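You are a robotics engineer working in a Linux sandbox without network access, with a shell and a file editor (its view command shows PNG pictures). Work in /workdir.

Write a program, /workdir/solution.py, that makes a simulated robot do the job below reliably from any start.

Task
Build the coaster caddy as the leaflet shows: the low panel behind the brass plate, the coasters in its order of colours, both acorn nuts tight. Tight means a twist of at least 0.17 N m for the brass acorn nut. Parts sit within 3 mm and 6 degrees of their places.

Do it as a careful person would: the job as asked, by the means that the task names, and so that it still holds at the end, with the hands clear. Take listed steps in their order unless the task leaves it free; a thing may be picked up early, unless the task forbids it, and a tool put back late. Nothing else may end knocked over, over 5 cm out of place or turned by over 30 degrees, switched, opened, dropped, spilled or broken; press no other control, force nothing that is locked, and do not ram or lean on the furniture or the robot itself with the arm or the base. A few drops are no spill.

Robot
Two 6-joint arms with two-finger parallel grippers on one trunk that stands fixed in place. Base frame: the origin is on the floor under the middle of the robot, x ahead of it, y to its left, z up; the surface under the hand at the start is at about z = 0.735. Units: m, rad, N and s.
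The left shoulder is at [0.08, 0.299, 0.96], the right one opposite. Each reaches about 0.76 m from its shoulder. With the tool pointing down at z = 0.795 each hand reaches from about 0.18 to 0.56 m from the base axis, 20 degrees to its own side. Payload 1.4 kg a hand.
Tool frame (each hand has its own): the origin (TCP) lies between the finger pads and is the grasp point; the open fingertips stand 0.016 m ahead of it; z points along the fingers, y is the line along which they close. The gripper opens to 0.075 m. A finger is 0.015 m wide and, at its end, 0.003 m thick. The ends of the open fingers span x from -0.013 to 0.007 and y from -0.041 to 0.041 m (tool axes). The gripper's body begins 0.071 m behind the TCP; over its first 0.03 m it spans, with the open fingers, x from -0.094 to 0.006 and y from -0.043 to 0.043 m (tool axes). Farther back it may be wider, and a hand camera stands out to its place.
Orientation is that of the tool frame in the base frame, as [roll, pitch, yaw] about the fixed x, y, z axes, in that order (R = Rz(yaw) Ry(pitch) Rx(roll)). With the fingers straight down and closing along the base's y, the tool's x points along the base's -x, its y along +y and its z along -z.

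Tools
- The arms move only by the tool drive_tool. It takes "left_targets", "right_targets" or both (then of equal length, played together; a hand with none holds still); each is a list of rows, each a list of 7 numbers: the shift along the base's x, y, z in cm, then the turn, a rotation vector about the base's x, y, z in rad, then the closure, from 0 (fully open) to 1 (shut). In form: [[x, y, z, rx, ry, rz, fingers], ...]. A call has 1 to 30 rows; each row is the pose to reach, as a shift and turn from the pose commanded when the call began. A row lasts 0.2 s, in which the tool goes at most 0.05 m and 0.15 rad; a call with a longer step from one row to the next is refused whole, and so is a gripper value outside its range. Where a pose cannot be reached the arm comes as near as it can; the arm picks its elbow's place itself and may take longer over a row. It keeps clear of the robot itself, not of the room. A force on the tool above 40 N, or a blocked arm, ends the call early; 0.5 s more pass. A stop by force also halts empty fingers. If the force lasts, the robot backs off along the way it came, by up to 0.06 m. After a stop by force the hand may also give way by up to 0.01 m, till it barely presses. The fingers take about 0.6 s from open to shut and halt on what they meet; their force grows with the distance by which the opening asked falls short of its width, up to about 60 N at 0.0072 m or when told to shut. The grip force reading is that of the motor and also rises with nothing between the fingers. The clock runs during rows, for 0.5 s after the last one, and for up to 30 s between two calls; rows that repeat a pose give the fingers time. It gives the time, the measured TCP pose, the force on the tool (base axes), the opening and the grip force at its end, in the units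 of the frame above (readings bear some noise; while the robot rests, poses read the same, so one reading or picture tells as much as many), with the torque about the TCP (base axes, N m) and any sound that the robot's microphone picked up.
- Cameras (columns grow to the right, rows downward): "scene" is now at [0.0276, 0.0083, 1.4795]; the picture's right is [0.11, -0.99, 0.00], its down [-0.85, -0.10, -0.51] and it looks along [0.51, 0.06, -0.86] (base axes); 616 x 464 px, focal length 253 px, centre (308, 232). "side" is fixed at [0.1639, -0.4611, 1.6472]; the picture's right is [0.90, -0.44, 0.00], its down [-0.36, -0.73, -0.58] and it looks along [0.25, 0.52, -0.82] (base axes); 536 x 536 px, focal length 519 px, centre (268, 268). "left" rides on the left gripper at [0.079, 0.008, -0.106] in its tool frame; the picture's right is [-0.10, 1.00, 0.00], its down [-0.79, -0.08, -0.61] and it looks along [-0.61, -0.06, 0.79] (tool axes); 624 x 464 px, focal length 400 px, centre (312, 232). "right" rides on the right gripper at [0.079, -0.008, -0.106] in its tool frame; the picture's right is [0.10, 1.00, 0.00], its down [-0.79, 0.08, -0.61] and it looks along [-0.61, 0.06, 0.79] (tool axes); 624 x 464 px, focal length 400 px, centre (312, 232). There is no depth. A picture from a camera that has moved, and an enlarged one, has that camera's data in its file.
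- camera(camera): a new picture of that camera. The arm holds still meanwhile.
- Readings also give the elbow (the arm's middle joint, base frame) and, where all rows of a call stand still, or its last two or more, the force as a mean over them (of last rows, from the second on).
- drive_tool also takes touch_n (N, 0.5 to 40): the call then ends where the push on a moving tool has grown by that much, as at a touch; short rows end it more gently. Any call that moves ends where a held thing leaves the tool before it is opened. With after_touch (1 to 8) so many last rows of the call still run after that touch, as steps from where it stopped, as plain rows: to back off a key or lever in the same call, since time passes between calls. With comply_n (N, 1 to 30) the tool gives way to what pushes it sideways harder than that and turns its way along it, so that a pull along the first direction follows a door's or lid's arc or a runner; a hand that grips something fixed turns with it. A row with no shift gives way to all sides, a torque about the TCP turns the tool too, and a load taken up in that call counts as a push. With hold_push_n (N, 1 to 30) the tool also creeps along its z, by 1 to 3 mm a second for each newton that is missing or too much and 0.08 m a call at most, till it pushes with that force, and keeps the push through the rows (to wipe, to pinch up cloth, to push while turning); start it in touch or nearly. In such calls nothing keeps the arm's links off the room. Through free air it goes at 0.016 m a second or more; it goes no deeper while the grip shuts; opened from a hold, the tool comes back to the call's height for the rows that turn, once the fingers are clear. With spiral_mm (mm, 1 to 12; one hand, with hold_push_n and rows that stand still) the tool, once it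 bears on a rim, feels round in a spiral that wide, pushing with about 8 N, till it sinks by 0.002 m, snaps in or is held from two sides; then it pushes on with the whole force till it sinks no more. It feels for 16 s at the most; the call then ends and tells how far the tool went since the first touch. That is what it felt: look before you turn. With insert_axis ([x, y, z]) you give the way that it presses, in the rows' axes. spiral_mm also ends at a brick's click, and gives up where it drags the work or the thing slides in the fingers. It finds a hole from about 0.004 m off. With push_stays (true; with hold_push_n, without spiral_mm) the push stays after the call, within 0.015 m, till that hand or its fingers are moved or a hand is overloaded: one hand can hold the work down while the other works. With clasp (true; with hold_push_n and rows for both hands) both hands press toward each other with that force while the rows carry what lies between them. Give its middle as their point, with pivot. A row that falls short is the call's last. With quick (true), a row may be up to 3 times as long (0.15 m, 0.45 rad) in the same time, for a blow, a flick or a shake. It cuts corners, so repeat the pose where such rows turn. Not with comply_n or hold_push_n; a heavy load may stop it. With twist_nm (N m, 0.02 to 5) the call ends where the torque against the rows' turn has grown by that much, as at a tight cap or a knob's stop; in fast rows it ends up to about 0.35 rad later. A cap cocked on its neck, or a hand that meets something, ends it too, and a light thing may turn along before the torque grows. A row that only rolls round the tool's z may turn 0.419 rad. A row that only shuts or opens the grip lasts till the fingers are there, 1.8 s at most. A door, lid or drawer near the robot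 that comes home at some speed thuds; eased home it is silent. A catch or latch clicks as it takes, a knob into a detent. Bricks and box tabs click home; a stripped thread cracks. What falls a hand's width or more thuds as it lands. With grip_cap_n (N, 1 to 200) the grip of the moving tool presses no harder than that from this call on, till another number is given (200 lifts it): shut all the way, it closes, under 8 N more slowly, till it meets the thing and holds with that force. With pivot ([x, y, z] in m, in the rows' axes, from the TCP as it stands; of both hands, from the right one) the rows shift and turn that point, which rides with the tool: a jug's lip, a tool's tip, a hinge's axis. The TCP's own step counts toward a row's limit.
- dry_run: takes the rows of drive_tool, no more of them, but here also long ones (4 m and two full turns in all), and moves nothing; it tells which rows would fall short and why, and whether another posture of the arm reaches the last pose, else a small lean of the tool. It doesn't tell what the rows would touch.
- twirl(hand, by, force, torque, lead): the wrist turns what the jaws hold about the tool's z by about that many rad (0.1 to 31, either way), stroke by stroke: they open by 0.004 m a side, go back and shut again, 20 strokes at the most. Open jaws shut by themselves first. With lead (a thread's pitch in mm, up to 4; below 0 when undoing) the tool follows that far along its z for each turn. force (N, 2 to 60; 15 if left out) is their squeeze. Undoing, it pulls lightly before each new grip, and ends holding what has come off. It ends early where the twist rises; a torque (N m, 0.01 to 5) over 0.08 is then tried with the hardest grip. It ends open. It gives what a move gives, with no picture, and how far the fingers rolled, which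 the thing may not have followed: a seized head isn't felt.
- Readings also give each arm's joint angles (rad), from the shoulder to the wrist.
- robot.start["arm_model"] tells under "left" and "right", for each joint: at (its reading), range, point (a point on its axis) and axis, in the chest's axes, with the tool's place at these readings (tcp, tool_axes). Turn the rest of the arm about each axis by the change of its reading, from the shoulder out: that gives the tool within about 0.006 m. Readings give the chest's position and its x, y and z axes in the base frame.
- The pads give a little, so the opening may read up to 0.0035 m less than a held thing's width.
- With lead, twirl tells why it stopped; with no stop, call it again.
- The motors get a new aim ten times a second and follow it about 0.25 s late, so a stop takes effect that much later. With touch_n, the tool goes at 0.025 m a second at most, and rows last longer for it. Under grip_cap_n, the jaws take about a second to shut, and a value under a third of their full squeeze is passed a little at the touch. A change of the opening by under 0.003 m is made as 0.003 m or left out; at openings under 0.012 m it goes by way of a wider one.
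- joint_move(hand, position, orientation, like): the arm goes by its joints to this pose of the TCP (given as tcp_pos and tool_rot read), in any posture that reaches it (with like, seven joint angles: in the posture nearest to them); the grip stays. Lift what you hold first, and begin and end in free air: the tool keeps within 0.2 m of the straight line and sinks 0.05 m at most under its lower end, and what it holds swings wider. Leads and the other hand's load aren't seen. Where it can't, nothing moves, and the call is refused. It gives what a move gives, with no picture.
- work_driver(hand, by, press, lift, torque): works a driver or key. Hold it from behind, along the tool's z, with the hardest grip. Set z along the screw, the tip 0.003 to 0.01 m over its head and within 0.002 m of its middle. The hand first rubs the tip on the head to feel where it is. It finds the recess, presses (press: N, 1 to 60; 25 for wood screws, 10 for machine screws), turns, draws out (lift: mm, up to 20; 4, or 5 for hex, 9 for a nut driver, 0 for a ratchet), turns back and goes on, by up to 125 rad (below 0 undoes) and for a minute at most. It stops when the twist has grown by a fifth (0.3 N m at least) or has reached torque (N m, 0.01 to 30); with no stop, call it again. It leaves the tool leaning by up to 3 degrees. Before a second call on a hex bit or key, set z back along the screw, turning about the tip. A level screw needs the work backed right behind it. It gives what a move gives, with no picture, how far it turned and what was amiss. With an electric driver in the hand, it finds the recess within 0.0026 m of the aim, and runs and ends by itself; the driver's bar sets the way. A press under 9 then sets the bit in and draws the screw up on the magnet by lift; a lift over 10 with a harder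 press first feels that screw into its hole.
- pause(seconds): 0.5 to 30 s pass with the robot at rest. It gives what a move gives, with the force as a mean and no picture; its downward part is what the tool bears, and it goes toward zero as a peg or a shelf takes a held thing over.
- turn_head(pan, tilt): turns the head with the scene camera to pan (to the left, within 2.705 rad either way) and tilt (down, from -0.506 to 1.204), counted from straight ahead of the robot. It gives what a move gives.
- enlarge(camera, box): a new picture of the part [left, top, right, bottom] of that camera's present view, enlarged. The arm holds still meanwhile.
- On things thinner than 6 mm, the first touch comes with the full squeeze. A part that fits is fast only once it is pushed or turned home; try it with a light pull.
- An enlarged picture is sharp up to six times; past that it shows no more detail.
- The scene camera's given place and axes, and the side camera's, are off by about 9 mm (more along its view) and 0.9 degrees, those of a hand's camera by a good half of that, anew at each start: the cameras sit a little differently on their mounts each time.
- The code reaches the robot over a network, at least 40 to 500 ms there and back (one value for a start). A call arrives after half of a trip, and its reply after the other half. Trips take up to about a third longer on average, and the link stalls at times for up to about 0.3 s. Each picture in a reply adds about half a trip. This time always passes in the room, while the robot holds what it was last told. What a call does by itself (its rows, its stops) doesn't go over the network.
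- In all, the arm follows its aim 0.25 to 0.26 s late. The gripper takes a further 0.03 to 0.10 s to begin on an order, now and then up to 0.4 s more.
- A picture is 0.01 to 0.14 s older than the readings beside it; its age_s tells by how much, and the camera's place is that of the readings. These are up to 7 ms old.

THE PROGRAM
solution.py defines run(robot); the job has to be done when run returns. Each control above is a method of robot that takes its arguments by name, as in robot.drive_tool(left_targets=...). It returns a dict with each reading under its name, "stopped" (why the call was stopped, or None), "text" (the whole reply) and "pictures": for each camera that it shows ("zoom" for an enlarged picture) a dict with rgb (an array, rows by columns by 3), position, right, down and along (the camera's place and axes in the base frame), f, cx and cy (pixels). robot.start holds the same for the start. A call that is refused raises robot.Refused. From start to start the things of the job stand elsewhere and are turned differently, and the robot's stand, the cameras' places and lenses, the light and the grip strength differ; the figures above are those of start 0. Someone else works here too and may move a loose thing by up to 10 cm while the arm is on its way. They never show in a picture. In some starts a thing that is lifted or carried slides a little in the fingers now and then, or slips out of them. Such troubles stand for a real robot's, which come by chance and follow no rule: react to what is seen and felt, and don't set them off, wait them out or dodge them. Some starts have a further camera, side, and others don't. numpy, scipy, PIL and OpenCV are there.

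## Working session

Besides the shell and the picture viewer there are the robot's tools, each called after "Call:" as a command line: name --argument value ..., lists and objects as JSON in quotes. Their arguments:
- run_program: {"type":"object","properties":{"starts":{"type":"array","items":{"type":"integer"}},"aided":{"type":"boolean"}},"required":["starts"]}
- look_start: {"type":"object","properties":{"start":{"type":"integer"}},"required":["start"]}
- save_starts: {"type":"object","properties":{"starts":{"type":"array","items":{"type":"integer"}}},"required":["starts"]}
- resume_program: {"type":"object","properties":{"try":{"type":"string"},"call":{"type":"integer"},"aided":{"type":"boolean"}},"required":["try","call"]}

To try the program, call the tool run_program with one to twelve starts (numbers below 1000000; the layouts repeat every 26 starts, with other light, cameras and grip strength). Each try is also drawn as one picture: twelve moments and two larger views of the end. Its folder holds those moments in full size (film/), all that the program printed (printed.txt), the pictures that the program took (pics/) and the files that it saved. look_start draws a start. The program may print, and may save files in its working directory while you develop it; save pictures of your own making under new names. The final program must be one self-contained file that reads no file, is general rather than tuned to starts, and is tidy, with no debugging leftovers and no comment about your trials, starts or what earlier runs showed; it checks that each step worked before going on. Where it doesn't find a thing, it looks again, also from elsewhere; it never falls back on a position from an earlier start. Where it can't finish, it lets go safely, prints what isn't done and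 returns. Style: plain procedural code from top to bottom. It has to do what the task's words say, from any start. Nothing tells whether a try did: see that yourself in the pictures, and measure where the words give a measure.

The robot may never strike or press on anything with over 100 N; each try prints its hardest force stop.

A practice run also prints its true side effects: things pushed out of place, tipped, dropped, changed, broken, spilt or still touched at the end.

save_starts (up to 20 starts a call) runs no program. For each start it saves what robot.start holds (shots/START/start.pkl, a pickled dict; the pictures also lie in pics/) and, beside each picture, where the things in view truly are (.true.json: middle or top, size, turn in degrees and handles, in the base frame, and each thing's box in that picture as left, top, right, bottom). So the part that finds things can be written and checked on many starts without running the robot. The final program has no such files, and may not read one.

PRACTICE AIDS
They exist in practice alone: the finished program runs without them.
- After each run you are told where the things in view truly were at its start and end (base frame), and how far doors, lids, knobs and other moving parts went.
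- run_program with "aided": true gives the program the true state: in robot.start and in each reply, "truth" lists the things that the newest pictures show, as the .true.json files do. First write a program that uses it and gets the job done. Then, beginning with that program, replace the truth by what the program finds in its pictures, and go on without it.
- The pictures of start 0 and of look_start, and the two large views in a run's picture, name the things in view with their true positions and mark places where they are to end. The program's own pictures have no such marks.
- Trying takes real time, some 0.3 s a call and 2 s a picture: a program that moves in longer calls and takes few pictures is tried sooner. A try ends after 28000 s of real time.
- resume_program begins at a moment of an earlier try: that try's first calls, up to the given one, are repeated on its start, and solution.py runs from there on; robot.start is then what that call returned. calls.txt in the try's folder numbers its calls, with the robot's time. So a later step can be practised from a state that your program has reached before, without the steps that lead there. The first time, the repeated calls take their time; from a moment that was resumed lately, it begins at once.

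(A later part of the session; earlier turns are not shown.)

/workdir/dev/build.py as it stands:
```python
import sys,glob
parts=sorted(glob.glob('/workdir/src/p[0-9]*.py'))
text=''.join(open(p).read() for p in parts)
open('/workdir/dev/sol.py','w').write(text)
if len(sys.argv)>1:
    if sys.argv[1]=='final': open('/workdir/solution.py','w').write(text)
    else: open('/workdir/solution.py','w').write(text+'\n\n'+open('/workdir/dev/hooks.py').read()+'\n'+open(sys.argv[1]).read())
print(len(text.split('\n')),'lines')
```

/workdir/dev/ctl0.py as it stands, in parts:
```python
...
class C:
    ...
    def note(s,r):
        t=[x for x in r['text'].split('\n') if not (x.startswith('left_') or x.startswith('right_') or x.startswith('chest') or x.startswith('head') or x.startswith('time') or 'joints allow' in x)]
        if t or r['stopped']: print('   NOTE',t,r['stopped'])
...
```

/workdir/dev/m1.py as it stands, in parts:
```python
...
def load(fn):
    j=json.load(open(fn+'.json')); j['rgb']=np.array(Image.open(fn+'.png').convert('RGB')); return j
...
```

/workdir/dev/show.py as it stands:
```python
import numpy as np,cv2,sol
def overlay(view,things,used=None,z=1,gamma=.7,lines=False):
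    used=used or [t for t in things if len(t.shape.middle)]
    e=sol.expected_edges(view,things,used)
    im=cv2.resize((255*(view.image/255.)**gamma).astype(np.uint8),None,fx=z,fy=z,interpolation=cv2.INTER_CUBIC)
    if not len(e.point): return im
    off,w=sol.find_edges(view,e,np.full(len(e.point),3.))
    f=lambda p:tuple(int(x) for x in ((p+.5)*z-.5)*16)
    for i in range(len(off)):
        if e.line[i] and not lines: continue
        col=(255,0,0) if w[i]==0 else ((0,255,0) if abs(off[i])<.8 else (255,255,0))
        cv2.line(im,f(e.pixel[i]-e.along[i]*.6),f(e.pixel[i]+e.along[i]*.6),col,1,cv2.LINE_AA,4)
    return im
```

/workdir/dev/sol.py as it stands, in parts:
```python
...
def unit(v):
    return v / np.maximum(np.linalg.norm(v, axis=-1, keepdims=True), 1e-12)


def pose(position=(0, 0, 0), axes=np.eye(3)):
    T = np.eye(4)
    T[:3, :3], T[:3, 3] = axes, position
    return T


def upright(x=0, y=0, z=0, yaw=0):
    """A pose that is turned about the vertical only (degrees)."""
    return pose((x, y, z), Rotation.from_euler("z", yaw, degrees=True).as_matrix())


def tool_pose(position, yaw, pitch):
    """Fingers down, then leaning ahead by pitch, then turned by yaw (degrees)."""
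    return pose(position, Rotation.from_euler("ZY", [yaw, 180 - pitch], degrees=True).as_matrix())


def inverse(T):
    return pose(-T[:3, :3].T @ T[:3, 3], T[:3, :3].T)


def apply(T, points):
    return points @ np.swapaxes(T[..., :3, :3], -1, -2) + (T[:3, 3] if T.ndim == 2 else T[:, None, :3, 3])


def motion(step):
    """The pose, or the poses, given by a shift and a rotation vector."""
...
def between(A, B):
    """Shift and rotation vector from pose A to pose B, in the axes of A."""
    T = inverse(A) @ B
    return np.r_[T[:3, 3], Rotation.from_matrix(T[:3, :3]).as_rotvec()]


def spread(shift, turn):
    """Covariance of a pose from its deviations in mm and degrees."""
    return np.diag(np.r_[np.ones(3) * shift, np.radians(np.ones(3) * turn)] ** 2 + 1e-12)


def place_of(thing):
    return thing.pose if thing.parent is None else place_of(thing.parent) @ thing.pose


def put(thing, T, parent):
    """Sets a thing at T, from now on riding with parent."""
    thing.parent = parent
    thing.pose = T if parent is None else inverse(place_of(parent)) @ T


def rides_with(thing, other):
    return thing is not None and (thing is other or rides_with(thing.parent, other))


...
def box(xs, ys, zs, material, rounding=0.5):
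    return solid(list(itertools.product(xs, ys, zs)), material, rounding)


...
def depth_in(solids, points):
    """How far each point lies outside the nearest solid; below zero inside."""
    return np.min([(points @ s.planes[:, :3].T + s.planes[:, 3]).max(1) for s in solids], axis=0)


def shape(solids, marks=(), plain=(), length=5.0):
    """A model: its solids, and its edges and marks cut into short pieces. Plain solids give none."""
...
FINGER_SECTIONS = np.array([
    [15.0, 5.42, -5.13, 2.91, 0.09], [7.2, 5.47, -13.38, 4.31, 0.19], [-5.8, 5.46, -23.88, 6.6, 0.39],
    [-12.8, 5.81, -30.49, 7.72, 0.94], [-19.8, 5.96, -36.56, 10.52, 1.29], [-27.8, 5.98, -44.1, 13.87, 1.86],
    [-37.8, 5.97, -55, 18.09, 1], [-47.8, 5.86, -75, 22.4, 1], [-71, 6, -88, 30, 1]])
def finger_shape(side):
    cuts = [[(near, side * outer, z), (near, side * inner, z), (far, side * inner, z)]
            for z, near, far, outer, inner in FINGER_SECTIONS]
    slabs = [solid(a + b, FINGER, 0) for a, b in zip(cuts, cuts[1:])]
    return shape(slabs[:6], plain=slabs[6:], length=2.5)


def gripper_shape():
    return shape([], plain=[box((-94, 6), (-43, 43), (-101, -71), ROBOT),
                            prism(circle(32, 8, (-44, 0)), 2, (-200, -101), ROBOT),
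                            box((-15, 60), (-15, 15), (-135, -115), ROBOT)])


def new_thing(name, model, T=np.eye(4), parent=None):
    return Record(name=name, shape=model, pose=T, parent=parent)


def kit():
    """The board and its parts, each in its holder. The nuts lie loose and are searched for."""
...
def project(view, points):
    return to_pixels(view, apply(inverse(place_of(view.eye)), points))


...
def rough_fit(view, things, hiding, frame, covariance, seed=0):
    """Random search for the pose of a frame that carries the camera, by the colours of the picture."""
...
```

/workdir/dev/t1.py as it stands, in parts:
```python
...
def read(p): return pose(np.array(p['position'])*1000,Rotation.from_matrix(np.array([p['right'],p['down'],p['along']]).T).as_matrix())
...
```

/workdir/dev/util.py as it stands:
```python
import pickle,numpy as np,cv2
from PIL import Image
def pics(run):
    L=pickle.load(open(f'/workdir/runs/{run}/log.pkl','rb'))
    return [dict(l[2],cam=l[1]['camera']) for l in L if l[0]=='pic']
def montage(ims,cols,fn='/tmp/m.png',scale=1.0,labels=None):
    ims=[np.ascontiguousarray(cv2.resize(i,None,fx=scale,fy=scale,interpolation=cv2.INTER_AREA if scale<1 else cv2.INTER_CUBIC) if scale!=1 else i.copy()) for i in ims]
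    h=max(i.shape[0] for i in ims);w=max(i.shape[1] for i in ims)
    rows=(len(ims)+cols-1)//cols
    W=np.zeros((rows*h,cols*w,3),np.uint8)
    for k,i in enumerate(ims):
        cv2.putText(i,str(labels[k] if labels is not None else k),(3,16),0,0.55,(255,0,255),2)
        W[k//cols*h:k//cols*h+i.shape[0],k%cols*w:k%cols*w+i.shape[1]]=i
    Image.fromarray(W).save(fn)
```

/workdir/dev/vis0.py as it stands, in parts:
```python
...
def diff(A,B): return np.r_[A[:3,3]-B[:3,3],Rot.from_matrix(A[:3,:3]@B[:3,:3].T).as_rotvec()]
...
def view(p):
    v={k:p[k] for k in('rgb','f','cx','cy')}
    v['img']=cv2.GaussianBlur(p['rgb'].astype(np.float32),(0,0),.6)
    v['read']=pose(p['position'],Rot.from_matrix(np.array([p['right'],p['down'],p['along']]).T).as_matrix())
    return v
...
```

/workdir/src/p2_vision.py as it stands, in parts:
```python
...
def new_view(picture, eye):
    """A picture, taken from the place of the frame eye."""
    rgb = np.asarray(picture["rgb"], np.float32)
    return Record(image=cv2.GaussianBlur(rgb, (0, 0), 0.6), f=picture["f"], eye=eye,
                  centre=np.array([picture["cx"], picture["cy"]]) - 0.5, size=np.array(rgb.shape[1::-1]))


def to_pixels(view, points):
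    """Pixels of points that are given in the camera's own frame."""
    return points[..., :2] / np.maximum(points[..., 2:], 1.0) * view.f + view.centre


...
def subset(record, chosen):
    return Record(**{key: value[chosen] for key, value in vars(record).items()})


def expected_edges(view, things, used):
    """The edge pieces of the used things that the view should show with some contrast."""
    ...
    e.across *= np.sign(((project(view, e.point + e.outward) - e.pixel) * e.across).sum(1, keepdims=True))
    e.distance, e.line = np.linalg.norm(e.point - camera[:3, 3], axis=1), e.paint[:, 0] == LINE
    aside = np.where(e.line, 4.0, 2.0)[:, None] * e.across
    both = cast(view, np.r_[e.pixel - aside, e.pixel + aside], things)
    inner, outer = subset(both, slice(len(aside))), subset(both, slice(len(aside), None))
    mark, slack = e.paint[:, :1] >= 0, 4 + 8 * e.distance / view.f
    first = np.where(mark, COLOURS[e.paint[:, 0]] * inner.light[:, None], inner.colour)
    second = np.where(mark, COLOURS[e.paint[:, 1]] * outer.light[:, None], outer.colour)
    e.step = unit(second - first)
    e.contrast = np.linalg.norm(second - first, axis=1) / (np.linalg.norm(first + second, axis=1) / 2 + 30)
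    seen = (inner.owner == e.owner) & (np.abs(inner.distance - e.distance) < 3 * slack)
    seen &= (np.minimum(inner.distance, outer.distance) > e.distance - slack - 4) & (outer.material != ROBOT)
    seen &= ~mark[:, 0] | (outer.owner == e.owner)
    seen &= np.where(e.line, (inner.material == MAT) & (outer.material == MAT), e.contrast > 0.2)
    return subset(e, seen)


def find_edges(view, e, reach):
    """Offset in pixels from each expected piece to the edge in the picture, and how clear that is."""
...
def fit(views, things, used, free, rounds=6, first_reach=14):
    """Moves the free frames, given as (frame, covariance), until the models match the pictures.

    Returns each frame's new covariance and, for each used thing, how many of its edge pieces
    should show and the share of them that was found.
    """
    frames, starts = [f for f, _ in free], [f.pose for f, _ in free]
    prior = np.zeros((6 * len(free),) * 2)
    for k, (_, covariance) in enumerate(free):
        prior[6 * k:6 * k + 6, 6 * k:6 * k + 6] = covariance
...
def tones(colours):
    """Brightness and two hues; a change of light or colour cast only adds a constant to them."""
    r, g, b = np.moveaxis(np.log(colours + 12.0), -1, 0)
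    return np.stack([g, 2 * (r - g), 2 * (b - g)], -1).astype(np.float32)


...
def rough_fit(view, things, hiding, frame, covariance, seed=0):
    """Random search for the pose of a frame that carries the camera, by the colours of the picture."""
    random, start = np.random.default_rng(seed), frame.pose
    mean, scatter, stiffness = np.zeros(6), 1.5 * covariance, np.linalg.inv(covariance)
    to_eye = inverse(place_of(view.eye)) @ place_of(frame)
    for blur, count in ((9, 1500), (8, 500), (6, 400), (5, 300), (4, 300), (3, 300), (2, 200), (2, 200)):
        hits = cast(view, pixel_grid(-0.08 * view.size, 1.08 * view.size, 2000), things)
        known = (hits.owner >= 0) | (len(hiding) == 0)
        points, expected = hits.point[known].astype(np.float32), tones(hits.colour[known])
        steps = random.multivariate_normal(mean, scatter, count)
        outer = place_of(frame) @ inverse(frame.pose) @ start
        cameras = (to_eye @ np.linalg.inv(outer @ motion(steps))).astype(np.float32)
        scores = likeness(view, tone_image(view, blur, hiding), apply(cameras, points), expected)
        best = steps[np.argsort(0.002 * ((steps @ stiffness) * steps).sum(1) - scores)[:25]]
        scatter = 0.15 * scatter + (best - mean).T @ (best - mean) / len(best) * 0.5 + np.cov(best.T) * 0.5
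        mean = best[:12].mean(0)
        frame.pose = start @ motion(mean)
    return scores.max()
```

```bash
cd /workdir/src && python3 - <<'EOF'
s=open('p2_vision.py').read()
s=s.replace('''        known = (hits.owner >= 0) | (len(hiding) == 0)
        points, expected = hits.point[known].astype(np.float32), tones(hits.colour[known])
''','''        hits = subset(hits, hits.owner >= 0)
        points, expected = hits.point.astype(np.float32), tones(hits.colour)
''')
s=s.replace("    e.step = unit(second - first)\n","    e.step, e.tones = unit(second - first), tones(second) - tones(first)\n")
s+='''

def sweep(view, things, used, frame, steps, blur):
    """How well the edges of the used things would match the picture after each step of the frame."""
    e, T = expected_edges(view, things, used), place_of(frame)
    if len(e.point) < 8:
        return np.zeros(len(steps))
    e = subset(e, slice(None, None, 1 + len(e.point) // 150))
    moves = T @ motion(steps) @ inverse(T)
    moves = np.linalg.inv(moves) if rides_with(view.eye, frame) else moves
    pixels = to_pixels(view, apply(inverse(place_of(view.eye)) @ moves, e.point))
    image = cv2.GaussianBlur(tones(view.image), (0, 0), blur)
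    inner, outer = [cv2.remap(image, (pixels + s * 2 * blur * e.across).astype(np.float32), None,
                              cv2.INTER_LINEAR, borderMode=cv2.BORDER_REPLICATE) for s in (-1, 1)]
    change = outer - inner
    along = (change * unit(e.tones)).sum(2)
    return (along / np.maximum(np.linalg.norm(change, axis=2), 0.6 * np.linalg.norm(e.tones, axis=1))).mean(1)


def grid_steps(*ranges):
    """Every combination of the given shifts along x, y and z."""
    shifts = np.array(list(itertools.product(*ranges)), float)
    return np.c_[shifts, np.zeros_like(shifts)]
'''
open('p2_vision.py','w').write(s)
EOF
cat > p3_arms.py <<'EOF'


# ---------------------------------------------------------------- the arms and their errors

JOINT_LOW = np.array([-2.583, -1.536, 0.035, -1.536, 0.035, -2.059])
JOINT_HIGH = np.array([3.019, 2.059, 3.054, 1.536, 3.107, 2.059])
JOINT_POINTS = np.array([[0, 0, -40.9], [20, 0, 0], [20, 0, 264], [-40, 0, 509], [-40, 0, 583], [-40, 0, 583]])
LINK_MASSES = np.array([1.2, 1.0, 0.4, 0.3, 0.7])
UPPER_ARM, FOREARM, FOREARM_BEND, WRIST = 264.0, np.hypot(60, 245), np.arctan2(-60, 245), 74.0
TOOL_LENGTH, TOOL_ASIDE, FULL_GAP = 166.3, 44.0, 75.0

# What makes a hand lie elsewhere than it is read, as parts of one vector that the pictures refine.
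OFFSET, SAG, STAND, TOOL, PLAY = [slice(6 * k, 6 * k + 6) for k in range(5)]
USUAL_SAG = np.radians([0, 0.04, 0.2, 0.7, 0.7, 0.7])
PLAY_SPREAD = np.radians([0.1, 0.04, 0.04, 0.06, 0.1, 0.1])
ERROR_SPREAD = np.r_[np.radians([2.5] * 6), np.radians([0, 0.05, 0.1, 0.4, 0.4, 0.4]),
                     [12, 12, 8], np.radians([0.7, 0.7, 1]), [1] * 3, np.radians([0.4] * 3), PLAY_SPREAD]
ERROR_DRIFT = np.r_[np.radians([0.01] * 6), [0] * 6, [0.03] * 3, [0] * 15]


class Unfinished(Exception):
    """A step of the job did not work."""


def chain(side, joints):
    """Points and axes of the joints, and the tool's pose, in the frame of the shoulder."""
    axes = np.array([[0, 0, -side], [0, 1, 0], [0, 1, 0], [0, 1, 0], [-side, 0, 0], [0, 1, 0]], float)
    turns, points, T = Rotation.from_rotvec(axes * joints[:, None]).as_matrix(), JOINT_POINTS.copy(), np.eye(4)
    for k, point in enumerate(JOINT_POINTS):
        points[k], axes[k] = apply(T, point), T[:3, :3] @ axes[k]
        T = T @ pose(point - turns[k] @ point, turns[k])
    home = pose((TOOL_ASIDE - 40, -side * TOOL_LENGTH, 583), [[1, 0, 0], [0, 0, -side], [0, side, 0]])
    return points, axes, T @ home


def solve_joints(side, T):
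    """The joints that put the tool at T in the frame of the shoulder, or None."""
    wrist = T[:3, 3] - TOOL_LENGTH * T[:3, 2] - TOOL_ASIDE * T[:3, 0]
    heading = np.arctan2(wrist[1], wrist[0])
    ahead = np.cos(heading) * T[0, 2] + np.sin(heading) * T[1, 2]
    aside = np.cos(heading) * T[1, 2] - np.sin(heading) * T[0, 2]
    lean = np.arctan2(ahead, T[2, 2]) % (2 * np.pi)
    out, up = np.hypot(*wrist[:2]) - 20 - WRIST * np.sin(lean), wrist[2] - WRIST * np.cos(lean)
    cosine = (out ** 2 + up ** 2 - UPPER_ARM ** 2 - FOREARM ** 2) / (2 * UPPER_ARM * FOREARM)
    if abs(cosine) > 1:
        return None
    bend = np.arccos(cosine)
    shoulder = np.arctan2(out, up) - np.arctan2(FOREARM * np.sin(bend), UPPER_ARM + FOREARM * cosine)
    elbow = bend - FOREARM_BEND
    joints = np.array([-side * heading, shoulder, elbow, lean - shoulder - elbow,
                       np.arccos(np.clip(-side * aside, -1, 1)), 0])
    roll = chain(side, joints)[2][:3, :3].T @ T[:3, :3]
    joints[5] = -side * np.arctan2(roll[1, 0], roll[0, 0])
    return joints


def gravity_torques(side, joints):
    points, axes, T = chain(side, joints)
    centres = np.r_[(points[1:4] + points[2:5]) / 2, [points[4], apply(T, np.array([-30, 0, -100]))]]
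    carried = LINK_MASSES * (np.arange(5) >= np.arange(6)[:, None] - 1)
    levers = (carried[..., None] * (centres - points[:, None])).sum(1) / 1000
    return 9.8 * (axes[:, 1] * levers[:, 0] - axes[:, 0] * levers[:, 1])


def joint_errors(arm, joints):
    return arm.errors[OFFSET] + arm.errors[PLAY] + arm.errors[SAG] * gravity_torques(arm.side, joints)


def true_chain(arm, joints):
    """Where the joints and the hand really are at these joint readings."""
    points, axes, T = chain(arm.side, joints + joint_errors(arm, joints))
    stand = arm.stand @ motion(arm.errors[STAND])
    return apply(stand, points), axes @ stand[:3, :3].T, stand @ T @ motion(arm.errors[TOOL])


def joints_for(arm, T):
    """The joint readings at which the hand is really at T, or None if that is out of reach."""
    stand = arm.stand @ motion(arm.errors[STAND])
    real = solve_joints(arm.side, inverse(stand) @ T @ inverse(motion(arm.errors[TOOL])))
    if real is None:
        return None
    joints = real - joint_errors(arm, real - arm.errors[OFFSET])
    return joints if joint_room(joints) > 0.01 else None


def joint_room(joints):
    """How far the arm is from the nearest joint stop or from being stretched out."""
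    return min((joints - JOINT_LOW).min(), (JOINT_HIGH - joints).min(), (joints[2] + FOREARM_BEND - 0.25) / 3)


def error_slopes(arm):
    """How the hand moves, in its own axes, for a change in each of the errors."""
    points, axes, T = true_chain(arm, arm.joints)
    stand = arm.stand @ motion(arm.errors[STAND])
    joints = np.r_[np.cross(axes, T[:3, 3] - points).T, axes.T]
    shifted = np.r_[stand[:3, :3], np.zeros((3, 3))]
    turned = np.r_[np.cross(stand[:3, :3].T, T[:3, 3] - stand[:3, 3]).T, stand[:3, :3]]
    own = np.kron(np.eye(2), T[:3, :3].T)
    joints, sag = own @ joints, gravity_torques(arm.side, arm.joints)
    return np.c_[joints, joints * sag, own @ shifted, own @ turned, np.eye(6), joints]


def hand_covariance(arm):
    H = error_slopes(arm)
    return H @ arm.doubt @ H.T + spread(0.1, 0.02)


def learn_errors(arm, covariance):
    """Kalman update of the arm's errors from its hand's fitted pose and that pose's covariance."""
    before = arm.errors
    for _ in range(3):
        H, expected = error_slopes(arm), hand_covariance(arm)
        gain = arm.doubt @ H.T @ np.linalg.inv(expected)
        arm.errors = before + gain @ (between(true_chain(arm, arm.joints)[2], arm.hand.pose)
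                                      + H @ (arm.errors - before))
    arm.doubt = arm.doubt - gain @ (expected - covariance) @ gain.T + np.diag(ERROR_DRIFT ** 2)


def camera_pose(picture):
    axes = np.array([picture["right"], picture["down"], picture["along"]]).T
    return pose(1000 * np.array(picture["position"]), Rotation.from_matrix(axes).as_matrix())


def read_tool(reply, name):
    return pose(1000 * np.array(reply[name + "_tcp_pos"]),
                Rotation.from_euler("xyz", reply[name + "_tool_rot"]).as_matrix())


def new_arm(start, name, side):
    shoulder = pose(1000 * np.array(start["chest position"]) + (60, 300 * side, 0))
    hand = new_thing(name + " hand", gripper_shape())
    mount = inverse(read_tool(start, name)) @ camera_pose(start["pictures"][name])
    errors = np.zeros(30)
    errors[SAG] = USUAL_SAG
    return Record(name=name, side=side, shoulder=shoulder, stand=shoulder, hand=hand, errors=errors,
                  doubt=np.diag(ERROR_SPREAD ** 2), eye=new_thing(name + " eye", None, mount, hand),
                  fingers=[new_thing(f"{name} finger {s}", finger_shape(s), parent=hand) for s in (-1, 1)],
                  joints=np.zeros(6), command=read_tool(start, name), opening=FULL_GAP, load=None)


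def take_readings(cell, reply):
    for arm in cell.arms:
        arm.read = read_tool(reply, arm.name)
        arm.gap, arm.force = 1000 * reply[arm.name + "_finger_gap"], np.array(reply[arm.name + "_wrist_force"])
        joints = solve_joints(arm.side, inverse(arm.shoulder) @ arm.read)
        if joints is None:
            joints = np.delete(reply[arm.name + "_joint angles"], 2)
        kept = np.ones(30)
        kept[PLAY] = np.exp(-np.abs(joints - arm.joints) / 0.02)
        arm.errors, arm.doubt = arm.errors * kept, arm.doubt * np.outer(kept, kept)
        arm.doubt[PLAY, PLAY] += np.diag((1 - kept[PLAY] ** 2) * PLAY_SPREAD ** 2)
        arm.joints, arm.hand.pose = joints, true_chain(arm, joints)[2]
        for s, finger in zip((-1, 1), arm.fingers):
            finger.pose = pose((0, s * arm.gap / 2, 0))


def rows_for(arm, targets):
    """Rows of drive_tool for tool poses as the robot reads them."""
    turns = Rotation.from_matrix([T[:3, :3] @ arm.command[:3, :3].T for T in targets]).as_rotvec()
    closure = float(np.clip(1 - arm.opening / FULL_GAP, 0, 1))
    return [[*map(float, (T[:3, 3] - arm.command[:3, 3]) / 10), *map(float, turn), closure]
            for T, turn in zip(targets, turns)]


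def as_read(arm, joints):
    return arm.shoulder @ chain(arm.side, joints)[2]


def drive(cell, arm, targets, **options):
    """Sends the tool through poses as the robot reads them. Tells whether it got to the last one."""
    for first in range(0, len(targets), 30):
        some = targets[first:first + 30]
        reply = cell.robot.drive_tool(**{arm.name + "_targets": rows_for(arm, some)}, **options)
        take_readings(cell, reply)
        if reply["stopped"] or "out of reach" in reply["text"]:
            arm.command = arm.read
            return False
        arm.command = some[-1]
    return True
EOF
cat > /workdir/dev/hooks.py <<'EOF'
# ---- development hooks
import pickle as _pk, os as _os, time as _time, sys as _sys
np.set_printoptions(precision=2, suppress=True, linewidth=200)
class _Proxy:
    def __init__(s, robot):
        s.r=robot; s.start=robot.start; s.Refused=robot.Refused; s.n=0; s.f=open('trace.txt','w'); s.t=0; s.log=[]
    def __getattr__(s, name):
        fn=getattr(s.r,name)
        def call(**kw):
            s.n+=1
            try: r=fn(**kw)
            except Exception as e:
                note(s.n,name,'REFUSED',e); raise
            s.t=r.get('time',s.t)
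            txt=[x for x in r['text'].split('\n') if not x.startswith(('left_','right_','chest','head','time')) and 'joints allow' not in x]
            opt={k:v for k,v in kw.items() if not k.endswith('targets')}
            rows={k[0]:len(v) for k,v in kw.items() if k.endswith('targets')}
            h='left' if 'left_targets' in kw else 'right'
            ex='' if 'time' not in r else f"F{r[h+'_wrist_force']} M{r[h+'_ft_torque']} gap {r[h+'_finger_gap']} {r[h+'_finger_force']}"
            if name not in('camera','enlarge'): s.f.write(f"  #{s.n} t{s.t} {name} {rows} {opt} {ex} {r['stopped'] or ''} {txt or ''}\n")
            s.log.append((s.n,name,kw,{k:v for k,v in r.items() if k not in('pictures','text')}))
            return r
        return call
_P=None
def note(*a):
    _P.f.write(f'[{_P.n}] '+' '.join(str(x) for x in a)+'\n'); _P.f.flush()
def say(*a):
    print(*a); note(*a)
def deg(d): return np.asarray(d)*np.repeat([1,180/np.pi],3)
def save_state(cell,tag):
    r=cell.robot; cell.robot=None
    _pk.dump(cell,open(f'state_{_P.n:04d}_{tag}.pkl','wb')); cell.robot=r
def load_state(robot,fn):
    cell=_pk.load(open(fn,'rb')); cell.robot=robot; return cell
def _overlay(view,things,used=None,z=1):
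    used=used or [t for t in things if len(t.shape.middle)]
    e=expected_edges(view,things,used)
    im=cv2.resize((255*(view.image/255.)**.7).astype(np.uint8),None,fx=z,fy=z,interpolation=cv2.INTER_CUBIC)
    if not len(e.point): return im
    off,w=find_edges(view,e,np.full(len(e.point),3.))
    f=lambda p:tuple(int(x) for x in ((p+.5)*z-.5)*16)
    for i in np.flatnonzero(~e.line):
        col=(255,0,0) if w[i]==0 else ((0,255,0) if abs(off[i])<.8 else (255,255,0))
        cv2.line(im,f(e.pixel[i]-e.along[i]*.5),f(e.pixel[i]+e.along[i]*.5),col,1,cv2.LINE_AA,4)
    return im
def _begin(robot):
    global _P
    _P=_Proxy(robot); return _P
def _end():
    _pk.dump(_P.log,open('log.pkl','wb')); _P.f.flush()
EOF
cd /workdir/dev && python3 build.py && python3 - <<'EOF'
import pickle
st=pickle.load(open('/workdir/shots/2/start.pkl','rb'))
print({k:(v if k not in('pictures','arm_model','text') else '..') for k,v in st.items()})
print({k:v for k,v in st['pictures']['right'].items() if k!='rgb'})
from sol import *
import time
np.set_printoptions(precision=2,suppress=True,linewidth=200)
for s in range(40):
    st=pickle.load(open(f'/workdir/shots/{s}/start.pkl','rb'))
    cell=Record(arms=[new_arm(st,'left',1),new_arm(st,'right',-1)]);take_readings(cell,st);o=[]
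    for a in cell.arms:
        v=new_view(st['pictures'][a.name],a.eye);m0=a.eye.pose.copy();th=a.fingers+[a.hand];t=time.time()
        steps=grid_steps(np.arange(-18,19,2),np.arange(-14,15,1),np.arange(-18,19,2))
        sc=sweep(v,th,a.fingers,a.eye,steps,2);a.eye.pose=a.eye.pose@motion(steps[sc.argmax()])
        r=fit([v],th,a.fingers,[(a.eye,spread(4,.3))])
        o+=['%.2f %.2f'%(sc.max(),r.overall),a.eye.pose[:3,3]-m0[:3,3],'%.1f'%(time.time()-t)]
    print(s,st['chest position'],v.f,v.size,*o)
EOF
```

```text
681 lines
{'stopped': None, 'text': '..', 'time': 0.0, 'left_tcp_pos': [0.2637, 0.4628, 0.9659], 'left_tool_rot': [3.135, -0.007, -3.14], 'left_wrist_force': [0.9, -0.6, 1.1], 'left_ft_torque': [0.04, 0.02, -0.01], 'left_finger_gap': 0.075, 'left_finger_force': 0.0, 'left_joint angles': [-0.576, 0.096, 0.0, 1.782, 1.265, 1.58, -0.574], 'left_elbow': [0.0981, 0.325, 1.223], 'right_tcp_pos': [0.3071, -0.1306, 0.9919], 'right_tool_rot': [3.136, 0.0, -3.14], 'right_wrist_force': [-0.3, 1.8, -0.1], 'right_ft_torque': [0.0, 0.01, -0.01], 'right_finger_gap': 0.075, 'right_finger_force': 0.1, 'right_joint angles': [0.525, 0.248, 0.0, 1.499, 1.393, 1.567, 0.524], 'right_elbow': [0.1329, -0.2579, 1.2157], 'chest position': [0.0001, -0.0, 0.96], 'chest axes': [[1.0, 0.0, 0.0], [0.0, 1.0, 0.0], [0.0, 0.0, 1.0]], 'head pan, tilt': [-0.038, 0.967], 'pictures': '..', 'arm_model': '..'}
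{'position': array([ 0.2282, -0.1394,  1.0984]), 'right': array([-0.1006,  0.9949,  0.0054]), 'down': array([0.7869, 0.0762, 0.6123]), 'along': array([ 0.6087,  0.0658, -0.7907]), 'f': 399.8, 'cx': 312.0, 'cy': 232.0, 'age_s': 0.02}
0 [0.0, -0.0001, 0.9602] 399.8 [624 464] 0.66 0.82 [-4.77 -0.95  8.93] 1.2 0.84 0.90 [4.29 1.43 0.23] 0.2
1 [-0.0001, 0.0001, 0.96] 399.8 [624 464] 0.59 0.82 [-2.39  2.06 -5.73] 0.2 0.81 0.90 [-7.94  3.52 11.31] 0.2
2 [0.0001, -0.0, 0.96] 399.8 [624 464] 0.73 0.86 [ 1.73  1.57 -2.54] 0.2 0.43 0.67 [-6.74  0.16  0.03] 0.2
3 [-0.0, -0.0001, 0.96] 399.8 [624 464] 0.76 0.85 [-4.13 -1.46 -6.92] 0.2 0.63 0.74 [-3.51  1.1  -4.25] 0.2
4 [-0.0, 0.0001, 0.9601] 399.8 [624 464] 0.80 0.85 [-9.7  -1.59  1.37] 0.2 0.62 0.80 [-9.29 -1.56  2.5 ] 0.8
5 [-0.0001, -0.0001, 0.9601] 399.8 [624 464] 0.67 0.85 [-2.24 -3.83 -1.58] 0.3 0.46 0.65 [ 5.89 -7.16  0.21] 0.2
6 [-0.0002, 0.0002, 0.9602] 399.8 [624 464] 0.66 0.80 [-0.15  3.53  1.83] 0.3 0.54 0.69 [-9.32  1.89  7.51] 0.2
7 [0.0001, 0.0001, 0.9599] 399.8 [624 464] 0.67 0.81 [-2.15  0.18 10.69] 0.2 0.36 0.69 [-4.21  1.1   6.18] 0.2
8 [-0.0001, -0.0001, 0.9601] 399.8 [624 464] 0.73 0.85 [-5.35 -4.34  7.54] 0.5 0.64 0.85 [ 0.86 -3.17  4.94] 0.2
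9 [-0.0001, -0.0, 0.9602] 399.8 [624 464] 0.57 0.73 [ 4.21 -1.47 -3.73] 0.3 0.79 0.90 [-0.16  4.21  4.04] 0.2
10 [-0.0001, 0.0001, 0.96] 399.8 [624 464] 0.67 0.79 [ 2.21  0.49 -5.71] 0.2 0.45 0.75 [-1.38  7.17  1.06] 0.2
11 [0.0001, 0.0, 0.9601] 399.8 [624 464] 0.70 0.84 [ 4.88  3.92 -2.33] 0.2 0.74 0.86 [-0.96 -1.78  5.28] 0.2
12 [0.0, 0.0, 0.9601] 399.8 [624 464] 0.64 0.81 [-4.25 -5.42  8.07] 0.3 0.60 0.71 [ 5.53 -1.22 -6.8 ] 0.2
13 [-0.0001, -0.0001, 0.9599] 399.8 [624 464] 0.73 0.85 [-5.67 -2.31 -4.13] 0.3 0.38 0.58 [-2.29 -0.71  5.17] 0.2
14 [-0.0001, -0.0, 0.96] 399.8 [624 464] 0.73 0.84 [-2.05 -6.19  6.94] 0.2 0.67 0.85 [-5.4   0.87  3.13] 0.2
15 [0.0001, 0.0, 0.9598] 399.8 [624 464] 0.63 0.77 [1.38 2.67 2.88] 0.2 0.45 0.76 [-1.13  0.72  0.72] 0.2
16 [0.0, 0.0001, 0.9601] 399.8 [624 464] 0.64 0.83 [-1.62 -5.14 13.82] 0.3 0.48 0.63 [ 1.5  -5.88 -6.56] 0.2
17 [0.0003, -0.0002, 0.96] 399.8 [624 464] 0.72 0.84 [ 0.65 -4.79 -0.87] 0.3 0.69 0.89 [-0.56 -2.38  2.49] 0.2
18 [0.0001, -0.0, 0.96] 399.8 [624 464] 0.77 0.89 [ 0.49  3.69 -7.84] 0.2 0.49 0.62 [  6.18  -2.08 -12.59] 0.2
19 [0.0002, -0.0002, 0.96] 399.8 [624 464] 0.70 0.82 [ 9.99  5.22 -6.91] 0.2 0.48 0.80 [-7.89 -0.17  6.64] 0.2
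20 [0.0002, -0.0001, 0.9601] 399.8 [624 464] 0.60 0.78 [ 1.86 -1.54 -2.34] 0.5 0.54 0.76 [-4.28  3.58  2.06] 0.2
21 [0.0003, 0.0, 0.9599] 399.8 [624 464] 0.60 0.76 [-3.9   1.04  6.45] 0.2 0.63 0.79 [ 2.51 -0.09 -0.61] 0.2
22 [-0.0, 0.0001, 0.9601] 399.8 [624 464] 0.59 0.78 [-1.54  7.65 -0.7 ] 0.2 0.47 0.73 [ 2.13 -0.97  8.62] 0.2
23 [0.0001, 0.0001, 0.9599] 399.8 [624 464] 0.72 0.85 [ 1.82  2.02 -4.77] 0.2 0.37 0.60 [ 3.11  0.86 -0.51] 0.3
24 [-0.0001, -0.0001, 0.9599] 399.8 [624 464] 0.79 0.89 [  5.14  -5.68 -10.2 ] 0.7 0.53 0.68 [ 2.46 -3.57 -4.4 ] 0.3
25 [-0.0, -0.0, 0.9601] 399.8 [624 464] 0.76 0.85 [ 6.36  0.39 -6.57] 0.3 0.51 0.70 [  3.36  -2.19 -10.2 ] 0.4
26 [0.0, 0.0002, 0.9599] 399.8 [624 464] 0.48 0.75 [ 0.32 -0.39 -8.19] 0.3 0.52 0.64 [-1.63  7.67  4.13] 0.2
27 [-0.0001, 0.0002, 0.9601] 399.8 [624 464] 0.60 0.84 [-1.53 -1.4  -2.13] 0.2 0.81 0.90 [ 2.26  3.53 -0.92] 0.2
28 [0.0, 0.0001, 0.9598] 399.8 [624 464] 0.64 0.79 [ 5.71 -0.72  0.05] 0.9 0.44 0.60 [-7.27 -0.2   7.5 ] 0.3
29 [-0.0, -0.0003, 0.9601] 399.8 [624 464] 0.75 0.83 [ 4.86 -2.33 -5.75] 0.2 0.50 0.74 [ 0.72 -3.12 -6.19] 0.2
30 [-0.0001, 0.0001, 0.96] 399.8 [624 464] 0.81 0.87 [-2.94 -2.44 -2.73] 0.2 0.59 0.85 [2.44 1.62 5.8 ] 0.2
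31 [0.0, 0.0001, 0.9601] 399.8 [624 464] 0.66 0.87 [ 4.   -0.9  -7.96] 0.3 0.50 0.63 [11.98  2.36 -8.13] 0.2
32 [0.0, -0.0001, 0.96] 399.8 [624 464] 0.68 0.81 [-0.12  0.36  5.61] 0.3 0.48 0.73 [ 4.86 -2.84 -5.97] 0.2
33 [-0.0001, 0.0, 0.96] 399.8 [624 464] 0.75 0.84 [ 3.24 -2.43  2.79] 0.2 0.47 0.63 [ 0.12 -3.11  2.85] 0.2
34 [-0.0, -0.0, 0.96] 399.8 [624 464] 0.81 0.85 [-4.51 -4.4   6.4 ] 0.2 0.57 0.80 [-1.73  3.6   3.15] 0.2
35 [0.0001, 0.0, 0.9603] 399.8 [624 464] 0.53 0.77 [-2.55 -1.12 -1.84] 0.3 0.66 0.84 [-2.69  3.29  1.39] 0.6
36 [-0.0, 0.0001, 0.9602] 399.8 [624 464] 0.66 0.78 [-5.14 -4.46  5.23] 0.3 0.63 0.84 [-1.36 -0.5   4.23] 0.3
37 [0.0002, 0.0001, 0.9599] 399.8 [624 464] 0.69 0.77 [10.29 -0.97 -6.29] 0.2 0.73 0.85 [ 2.89 -4.63  3.81] 0.2
38 [0.0002, -0.0001, 0.9601] 399.8 [624 464] 0.68 0.81 [-6.87  3.9  10.79] 0.3 0.63 0.73 [-1.69 -2.02 -3.28] 0.2
39 [0.0, -0.0001, 0.9599] 399.8 [624 464] 0.70 0.79 [ 4.48 -0.19 -4.9 ] 0.2 0.56 0.72 [  0.55   0.05 -10.56] 0.9
```

```bash
cd /workdir/src && cat > p4_moves.py <<'EOF'


# ---------------------------------------------------------------- clearance and routes

BODY_SPHERES = np.array(
    [(x, y, -87, 19) for x in (-80, -56, -32, -8) for y in (-30, 0, 30)]
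    + [(-44, 0, z, 36) for z in (-125, -155, -185)]
    + [(79, 0, -114, 22), (52, 0, -122, 20), (22, 0, -125, 20)], float)
TRAVEL_ROOM, ARM_ROOM, TRUNK_RADIUS = 12.0, 45.0, 130.0


def surroundings():
    """Space to keep out of: the leaflet behind the mat, the neighbours beside it, the table."""
    return new_thing("surroundings", shape([], plain=[
        box((185, 500), (-900, 900), (-50, 330), UNKNOWN), box((-200, 185), (400, 900), (-50, 80), UNKNOWN),
        box((-260, 185), (-900, 900), (-80, -9), UNKNOWN)]))


def hand_spheres(gap, load=None, grip=None):
    """Spheres (x, y, z, radius) in the tool frame that cover the hand and what it holds."""
    levels = np.linspace(15, -71, 12)
    near, far, outer = [np.interp(-levels, -FINGER_SECTIONS[:, 0], FINGER_SECTIONS[:, k]) for k in (1, 2, 3)]
    finger = np.array([(x, gap / 2 + y, z, 1) for z, a, b, thick in zip(levels, near, far, outer)
                       for x in np.linspace(a, b, 2 + int((a - b) / 10))
                       for y in (1, np.interp(x, (b - 1, max(b, -13)), (2, thick - 1)))])
    parts = [BODY_SPHERES, finger, finger * (1, -1, 1, 1)]
    if load is not None:
        points = apply(load.pose if grip is None else grip, load.shape.middle[load.shape.paint[:, 0] < 0])
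        parts.append(np.c_[points, np.zeros(len(points))])
    return np.concatenate(parts)


def arm_spheres(arm, joints, of_hand):
    """Spheres that cover the links and the hand, in the board's frame."""
    points, _, T = true_chain(arm, joints)
    links = np.concatenate([np.linspace(points[k], points[k + 1], n) for k, n in ((1, 5), (2, 6), (3, 2))])
    return np.r_[np.c_[links, np.full(len(links), 42)], np.c_[apply(T, of_hand[:, :3]), of_hand[:, 3]]]


def room_to_things(spheres, things, enough=30.0):
    """The least distance from the spheres to the things, up to enough."""
    room = enough
    for thing in things:
        local, radius = apply(inverse(place_of(thing)), spheres[:, :3]), spheres[:, 3]
        near = np.maximum(thing.shape.low - local, local - thing.shape.high).max(1) - radius < room
        local, radius = local[near], radius[near]
        for s in thing.shape.solids if len(local) else ():
            outside = np.linalg.norm(np.maximum(np.maximum(s.low - local, local - s.high), 0), axis=1)
            near = outside - radius < room
            if near.any():
                distance = np.maximum(depth_in([s], local[near]), np.where(outside > 0, outside, -1e3)[near])
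                room = min(room, (distance - radius[near]).min())
    return room


def coarse_spheres(spheres):
    return np.r_[spheres[spheres[:, 3] > 5], spheres[spheres[:, 3] <= 5][::12]]


def room_between(spheres, others):
    a, b = coarse_spheres(spheres), coarse_spheres(others)
    return (np.linalg.norm(a[:, None, :3] - b[:, :3], axis=2) - a[:, 3:] - b[:, 3]).min()


def room_to_trunk(cell, spheres):
    spheres = coarse_spheres(spheres)
    return (np.linalg.norm(spheres[:, :2] - cell.body.pose[:2, 3], axis=1) - spheres[:, 3]).min() - TRUNK_RADIUS


def other_arm(cell, arm):
    return cell.arms[arm is cell.arms[0]]


def present_spheres(arm):
    return arm_spheres(arm, arm.joints, hand_spheres(arm.gap, arm.load))


def obstacles(cell, *but):
    return [t for t in [*cell.things.values(), cell.surroundings]
            if not any(t is x for x in (*but, *[arm.load for arm in cell.arms]))]


def joint_line(a, b, step):
    return np.linspace(a, b, 2 + int(np.abs(b - a).max() / step))[1:]


def find_route(cell, arm, goal):
    """Joint poses that lead to the goal clear of everything, or None."""
    of_hand, things = hand_spheres(max(arm.gap, arm.opening), arm.load), obstacles(cell)
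    other = present_spheres(other_arm(cell, arm))

    def rooms(path):
        spheres = np.concatenate([arm_spheres(arm, joints, of_hand) for joints in path])
        return np.array([room_to_things(spheres, things, 60), room_between(spheres, other),
                         room_to_trunk(cell, spheres)])

    unsure = 2 * np.sqrt(np.trace(hand_covariance(arm)[:3, :3]))
    wanted = np.array([min(TRAVEL_ROOM + unsure, 50), ARM_ROOM, 0])
    at_goal = rooms([goal])
    if at_goal[1] < ARM_ROOM:
        return None
    wanted = np.minimum(wanted, np.minimum(rooms([arm.joints]), at_goal) - 2)
    random, drawn_in = np.random.default_rng(0), np.array([0, -0.3, 0, 0, 0, 0])
    detours = [[np.clip(arm.joints + (goal - arm.joints) * share + size * (drawn_in + random.normal(0, 0.3, 6)),
                        JOINT_LOW + 0.05, JOINT_HIGH - 0.05) for share in shares]
               for size in np.linspace(0.2, 2, 60) for shares in ([0.5], [0.1, 0.9])]
    routes = [[arm.joints, *via, goal] for via in [[], *detours] if all(joint_room(j) > 0 for j in via)]
    routes.sort(key=lambda r: np.linalg.norm(np.diff(r, axis=0) * (2, 2, 2, 1, 1, 0.5), axis=1).sum())
    for route in routes:
        if all((rooms(joint_line(a, b, step)) >= wanted).all()
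               for step in (0.3, 0.025) for a, b in zip(route, route[1:])):
            return route
    return None


def eased(count):
    """Shares of a way for so many rows, starting and ending gently."""
    return (1 - np.cos(np.pi * np.arange(1, count + 1) / count)) / 2


def route_poses(arm, route):
    targets = []
    for a, b in zip(route, route[1:]):
        poses = [as_read(arm, joints) for joints in np.linspace(a, b, 9)]
        steps = np.array([between(A, B) for A, B in zip(poses, poses[1:])])
        count = 8 * max(np.linalg.norm(steps[:, :3], axis=1).max() / 25, np.linalg.norm(steps[:, 3:], axis=1).max() / 0.08)
        targets += [as_read(arm, a + (b - a) * share) for share in eased(2 + int(count))]
    return targets


def travel(cell, arm, T):
    """Takes the hand to T through free air, moving the other arm aside if need be."""
    goal = joints_for(arm, T)
    route = None if goal is None else find_route(cell, arm, goal)
    if route is None and goal is not None and other_arm(cell, arm).load is None:
        park(cell, other_arm(cell, arm))
        route = find_route(cell, arm, goal)
    return route is not None and drive(cell, arm, route_poses(arm, route) + [as_read(arm, goal)])


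def park(cell, arm):
    goal = solve_joints(arm.side, tool_pose((170, 130 * arm.side, 50), 0, 10))
    if np.abs(goal - arm.joints).max() < 0.05:
        return True
    route = find_route(cell, arm, goal)
    return route is not None and drive(cell, arm, route_poses(arm, route))


def straight(cell, arm, T, speed=8.0, rest=1, **options):
    """Moves the hand in a straight line to T, by about speed mm a row."""
    start = arm.hand.pose
    step = between(start, T)
    count = 1 + int(max(np.linalg.norm(step[:3]) / speed, np.linalg.norm(step[3:]) / 0.07))
    path = [joints_for(arm, start @ motion(step * share)) for share in eased(count)]
    if path[-1] is None:
        return False
    targets = [as_read(arm, joints) for joints in path if joints is not None]
    return drive(cell, arm, targets + targets[-1:] * rest, **options)


# ---------------------------------------------------------------- looking

def hand_things(arm):
    return [arm.hand, *arm.fingers]


def everything(cell):
    return [*cell.things.values(), *hand_things(cell.arms[0]), *hand_things(cell.arms[1])]


def hand_view(cell, arm):
    return new_view(cell.robot.camera(camera=arm.name)["pictures"][arm.name], arm.eye)


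def looking_at(arm, point, yaw, pitch, distance, row=140):
    """The hand's pose that shows a point just beyond the fingertips in its camera."""
    T = tool_pose((0, 0, 0), yaw, pitch)
    sight = apply(T @ arm.eye.pose, distance * unit(np.array([0, (row - 232) / 400, 1])))
    return pose(np.array(point) - sight, T[:3, :3])


def scene_view(cell, points):
    """An enlarged picture from the head of the part of the room in which the points lie."""
    pixels = project(cell.overview, np.array(points, float))
    low, high = np.maximum(pixels.min(0) - 6, 0), np.minimum(pixels.max(0) + 6, cell.overview.size)
    reply = cell.robot.enlarge(camera="scene", box=[int(x) for x in (*low, *high)])
    return new_view(reply["pictures"]["zoom"], cell.overview.eye)


def corners_of(low, high):
    return np.array(list(itertools.product(*zip(low, high))), float)


def find_board(cell):
    """Finds the board with the head's camera, which places the robot in the board's frame."""
    things, board = list(cell.things.values()), cell.things["board"]
    for attempt, (pan, tilt) in enumerate([(0, 1.0), (0.25, 0.95), (-0.25, 0.95), (0, 0.85)]):
        cell.robot.turn_head(pan=pan, tilt=tilt)
        picture = cell.robot.camera(camera="scene")["pictures"]["scene"]
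        eye = new_thing("head", None, camera_pose(picture), cell.body)
        cell.overview, cell.body.pose = new_view(picture, eye), upright(-470, 0, -744)
        rough_fit(cell.overview, things, [], cell.body, spread((50, 100, 10), (0.5, 0.5, 3)), attempt)
        camera, stand = place_of(eye), cell.body.pose
        cell.body.pose = upright(stand[0, 3], stand[1, 3], -744, np.degrees(np.arctan2(stand[1, 0], stand[0, 0])))
        put(eye, camera, cell.body)
        view = scene_view(cell, corners_of((-200, -400, 0), (200, 400, 100)))
        if fit([view], things, things, [(eye, spread(15, 1.5))], rounds=9).share[board.name] > 0.5:
            stand = place_of(eye) @ inverse(camera_pose(picture))
            camera, yaw = place_of(eye), np.degrees(np.arctan2(stand[1, 0], stand[0, 0]))
            middle = apply(inverse(stand), np.zeros(3))
            cell.body.pose = inverse(upright(middle[0], middle[1], 744, -yaw))
            put(eye, camera, cell.body)
            for arm in cell.arms:
                arm.stand = cell.body.pose @ arm.shoulder
                arm.hand.pose = true_chain(arm, arm.joints)[2]
            return
    raise Unfinished("the board with the kit was not found")


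def find_mount(arm, view):
    """Finds where the camera sits on the hand from the fingers in its picture."""
    steps = grid_steps(np.arange(-18, 19, 2), np.arange(-14, 15), np.arange(-20, 21, 2))
    nominal, own = arm.eye.pose, hand_things(arm)
    arm.eye.pose = nominal @ motion(steps[sweep(view, own, arm.fingers, arm.eye, steps, 2).argmax()])
    if fit([view], own, arm.fingers, [(arm.eye, spread(4, 0.3))]).overall > 0.6:
        return True
    arm.eye.pose = nominal
    return False


def locate_hand(cell, arm, view):
    """Finds the hand on the board while its place is still unsure, and learns from it."""
    things, covariance = list(cell.things.values()), hand_covariance(arm)
    for seed in range(3):
        arm.hand.pose = true_chain(arm, arm.joints)[2]
        if seed or np.trace(covariance[:3, :3]) > 9:
            rough_fit(view, things, hand_things(arm), arm.hand, covariance + spread(2, 0.3), seed)
        found = fit([view], everything(cell), things, [(arm.hand, spread(8, 2))], rounds=8)
        if found.overall > 0.55:
            measured = np.linalg.inv(found.covariance[arm.hand.name] + spread(0.1, 0.02))
            doubt = np.linalg.inv(measured + np.linalg.inv(covariance))
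            expected = true_chain(arm, arm.joints)[2]
            arm.hand.pose = expected @ motion(doubt @ measured @ between(expected, arm.hand.pose))
            learn_errors(arm, doubt)
            return True
    arm.hand.pose = true_chain(arm, arm.joints)[2]
    return False


def calibrate(cell, arm):
    """Looks at the board from several postures to learn how the arm differs from its readings."""
    mounted, located = False, 0
    for y, yaw, pitch, distance in [(140, 0, 20, 400), (150, -45, 25, 350), (60, -90, 20, 330), (200, 35, 15, 330),
                                    (200, 0, 0, 300), (40, -20, 45, 300), (100, -60, 5, 320), (150, 0, 35, 300)]:
        if located < 6 and travel(cell, arm, looking_at(arm, (0, y * arm.side, 20), yaw * arm.side, pitch, distance)):
            view = hand_view(cell, arm)
            mounted = mounted or find_mount(arm, view)
            located += mounted and locate_hand(cell, arm, view)
    if located < 3:
        raise Unfinished(f"the {arm.name} hand's camera did not find the board")


def new_cell(robot):
    """All that is known of the robot and the things around it."""
    cell = Record(robot=robot, things=kit(), surroundings=surroundings(), overview=None,
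                  body=new_thing("robot", None, upright(-470, 0, -744)),
                  arms=[new_arm(robot.start, "left", 1), new_arm(robot.start, "right", -1)])
    for arm in cell.arms:
        arm.stand = cell.body.pose @ arm.shoulder
    take_readings(cell, robot.start)
    return cell
EOF
cd /workdir/dev && python3 build.py && cat > t2.py <<'EOF'
import pickle,json,time
from sol import *
from show import overlay
from util import montage
np.set_printoptions(precision=2,suppress=True,linewidth=200)
class Fake:
    def __init__(s,st): s.start=st;s.n=0
    def turn_head(s,**k): s.n+=1
    def camera(s,camera): return s.start
    def enlarge(s,camera,box):
        p=dict(s.start['pictures']['scene']);l,t,r,b=box;k=616/(r-l)
        p['rgb']=cv2.resize(p['rgb'][t:b,l:r],None,fx=k,fy=k,interpolation=cv2.INTER_CUBIC);p['f']*=k;p['cx']=(p['cx']-l)*k;p['cy']=(p['cy']-t)*k
        return {'pictures':{'zoom':p}}
for s in range(0,40):
    st=pickle.load(open(f'/workdir/shots/{s}/start.pkl','rb'));R=Fake(st);cell=new_cell(R);t=time.time()
    tr=[x for x in json.load(open(f'/workdir/shots/{s}/pics/000_scene.true.json'))['things'] if x['name']=='caddy base']
    try: find_board(cell)
    except Unfinished as e: print(s,e);continue
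    W=inverse(cell.body.pose)
    print(s,R.n,W[:2,3]-np.array(tr[0]['centre'][:2])*1000 if tr else '?','%.1f'%np.degrees(np.arctan2(W[1,0],W[0,0])),'%.1fs'%(time.time()-t),end=' | ')
EOF
python3 t2.py
```

```text
952 lines
0 1 [-16.6    4.74] -0.2 1.0s | 1 1 ? 0.5 1.4s | 2 1 [2.68 7.29] 0.6 0.9s | 3 1 [4.28 6.05] -0.3 0.8s | 4 1 [ 0.06 -5.59] -0.3 0.8s | 5 1 [12.07 -6.87] -0.7 1.1s | 6 1 [-10.1   -3.95] 0.2 0.9s | 7 1 [-3.69  2.5 ] 0.7 0.8s | 8 1 ? -0.4 0.9s | 9 1 ? -0.3 1.4s | 10 1 [-7.65  0.91] 0.0 1.2s | 11 1 ? 0.0 0.9s | 12 1 [-0.89  6.9 ] 0.2 0.9s | 13 1 [-7.64 -1.21] -0.9 1.0s | 14 1 ? 0.1 1.2s | 15 1 [ -8.48 -11.43] 0.3 1.2s | 16 1 [ 5.68 -1.4 ] -0.2 0.9s | 17 1 ? -1.1 0.9s | 18 1 [-11.    -4.71] -0.1 1.2s | 19 1 [-5.26  9.87] -0.0 0.8s | 20 1 [-1.06 -0.82] -0.4 1.1s | 21 1 [16.6   6.15] 0.8 0.8s | 22 1 [ 2.52 15.17] -0.2 1.0s | 23 1 [-3.44  2.15] -0.5 0.8s | 24 1 [-9.41  4.75] 0.6 1.0s | 25 1 [24.79 -4.  ] -0.2 0.8s | 26 1 [-14.36   5.94] 0.7 0.9s | 27 1 [15.48 18.22] 0.1 1.1s | 28 1 [-4.92  8.68] 0.4 0.8s | 29 1 [  4.29 -12.4 ] 0.1 1.2s | 30 1 [8.05 6.36] 0.6 0.8s | 31 1 [ -0.07 -14.58] -1.0 0.8s | 32 1 [ 0.05 -6.05] -0.2 0.8s | 33 1 [6.76 6.15] -0.3 0.8s | 34 1 [2.49 5.29] 0.0 0.9s | 35 1 [-5.55  4.82] -0.1 0.8s | 36 1 ? 0.4 0.8s | 37 1 ? -0.8 1.1s | 38 1 [1.78 9.22] 0.2 0.8s | 39 1 [6.22 1.42] -0.4 0.9s | 
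```

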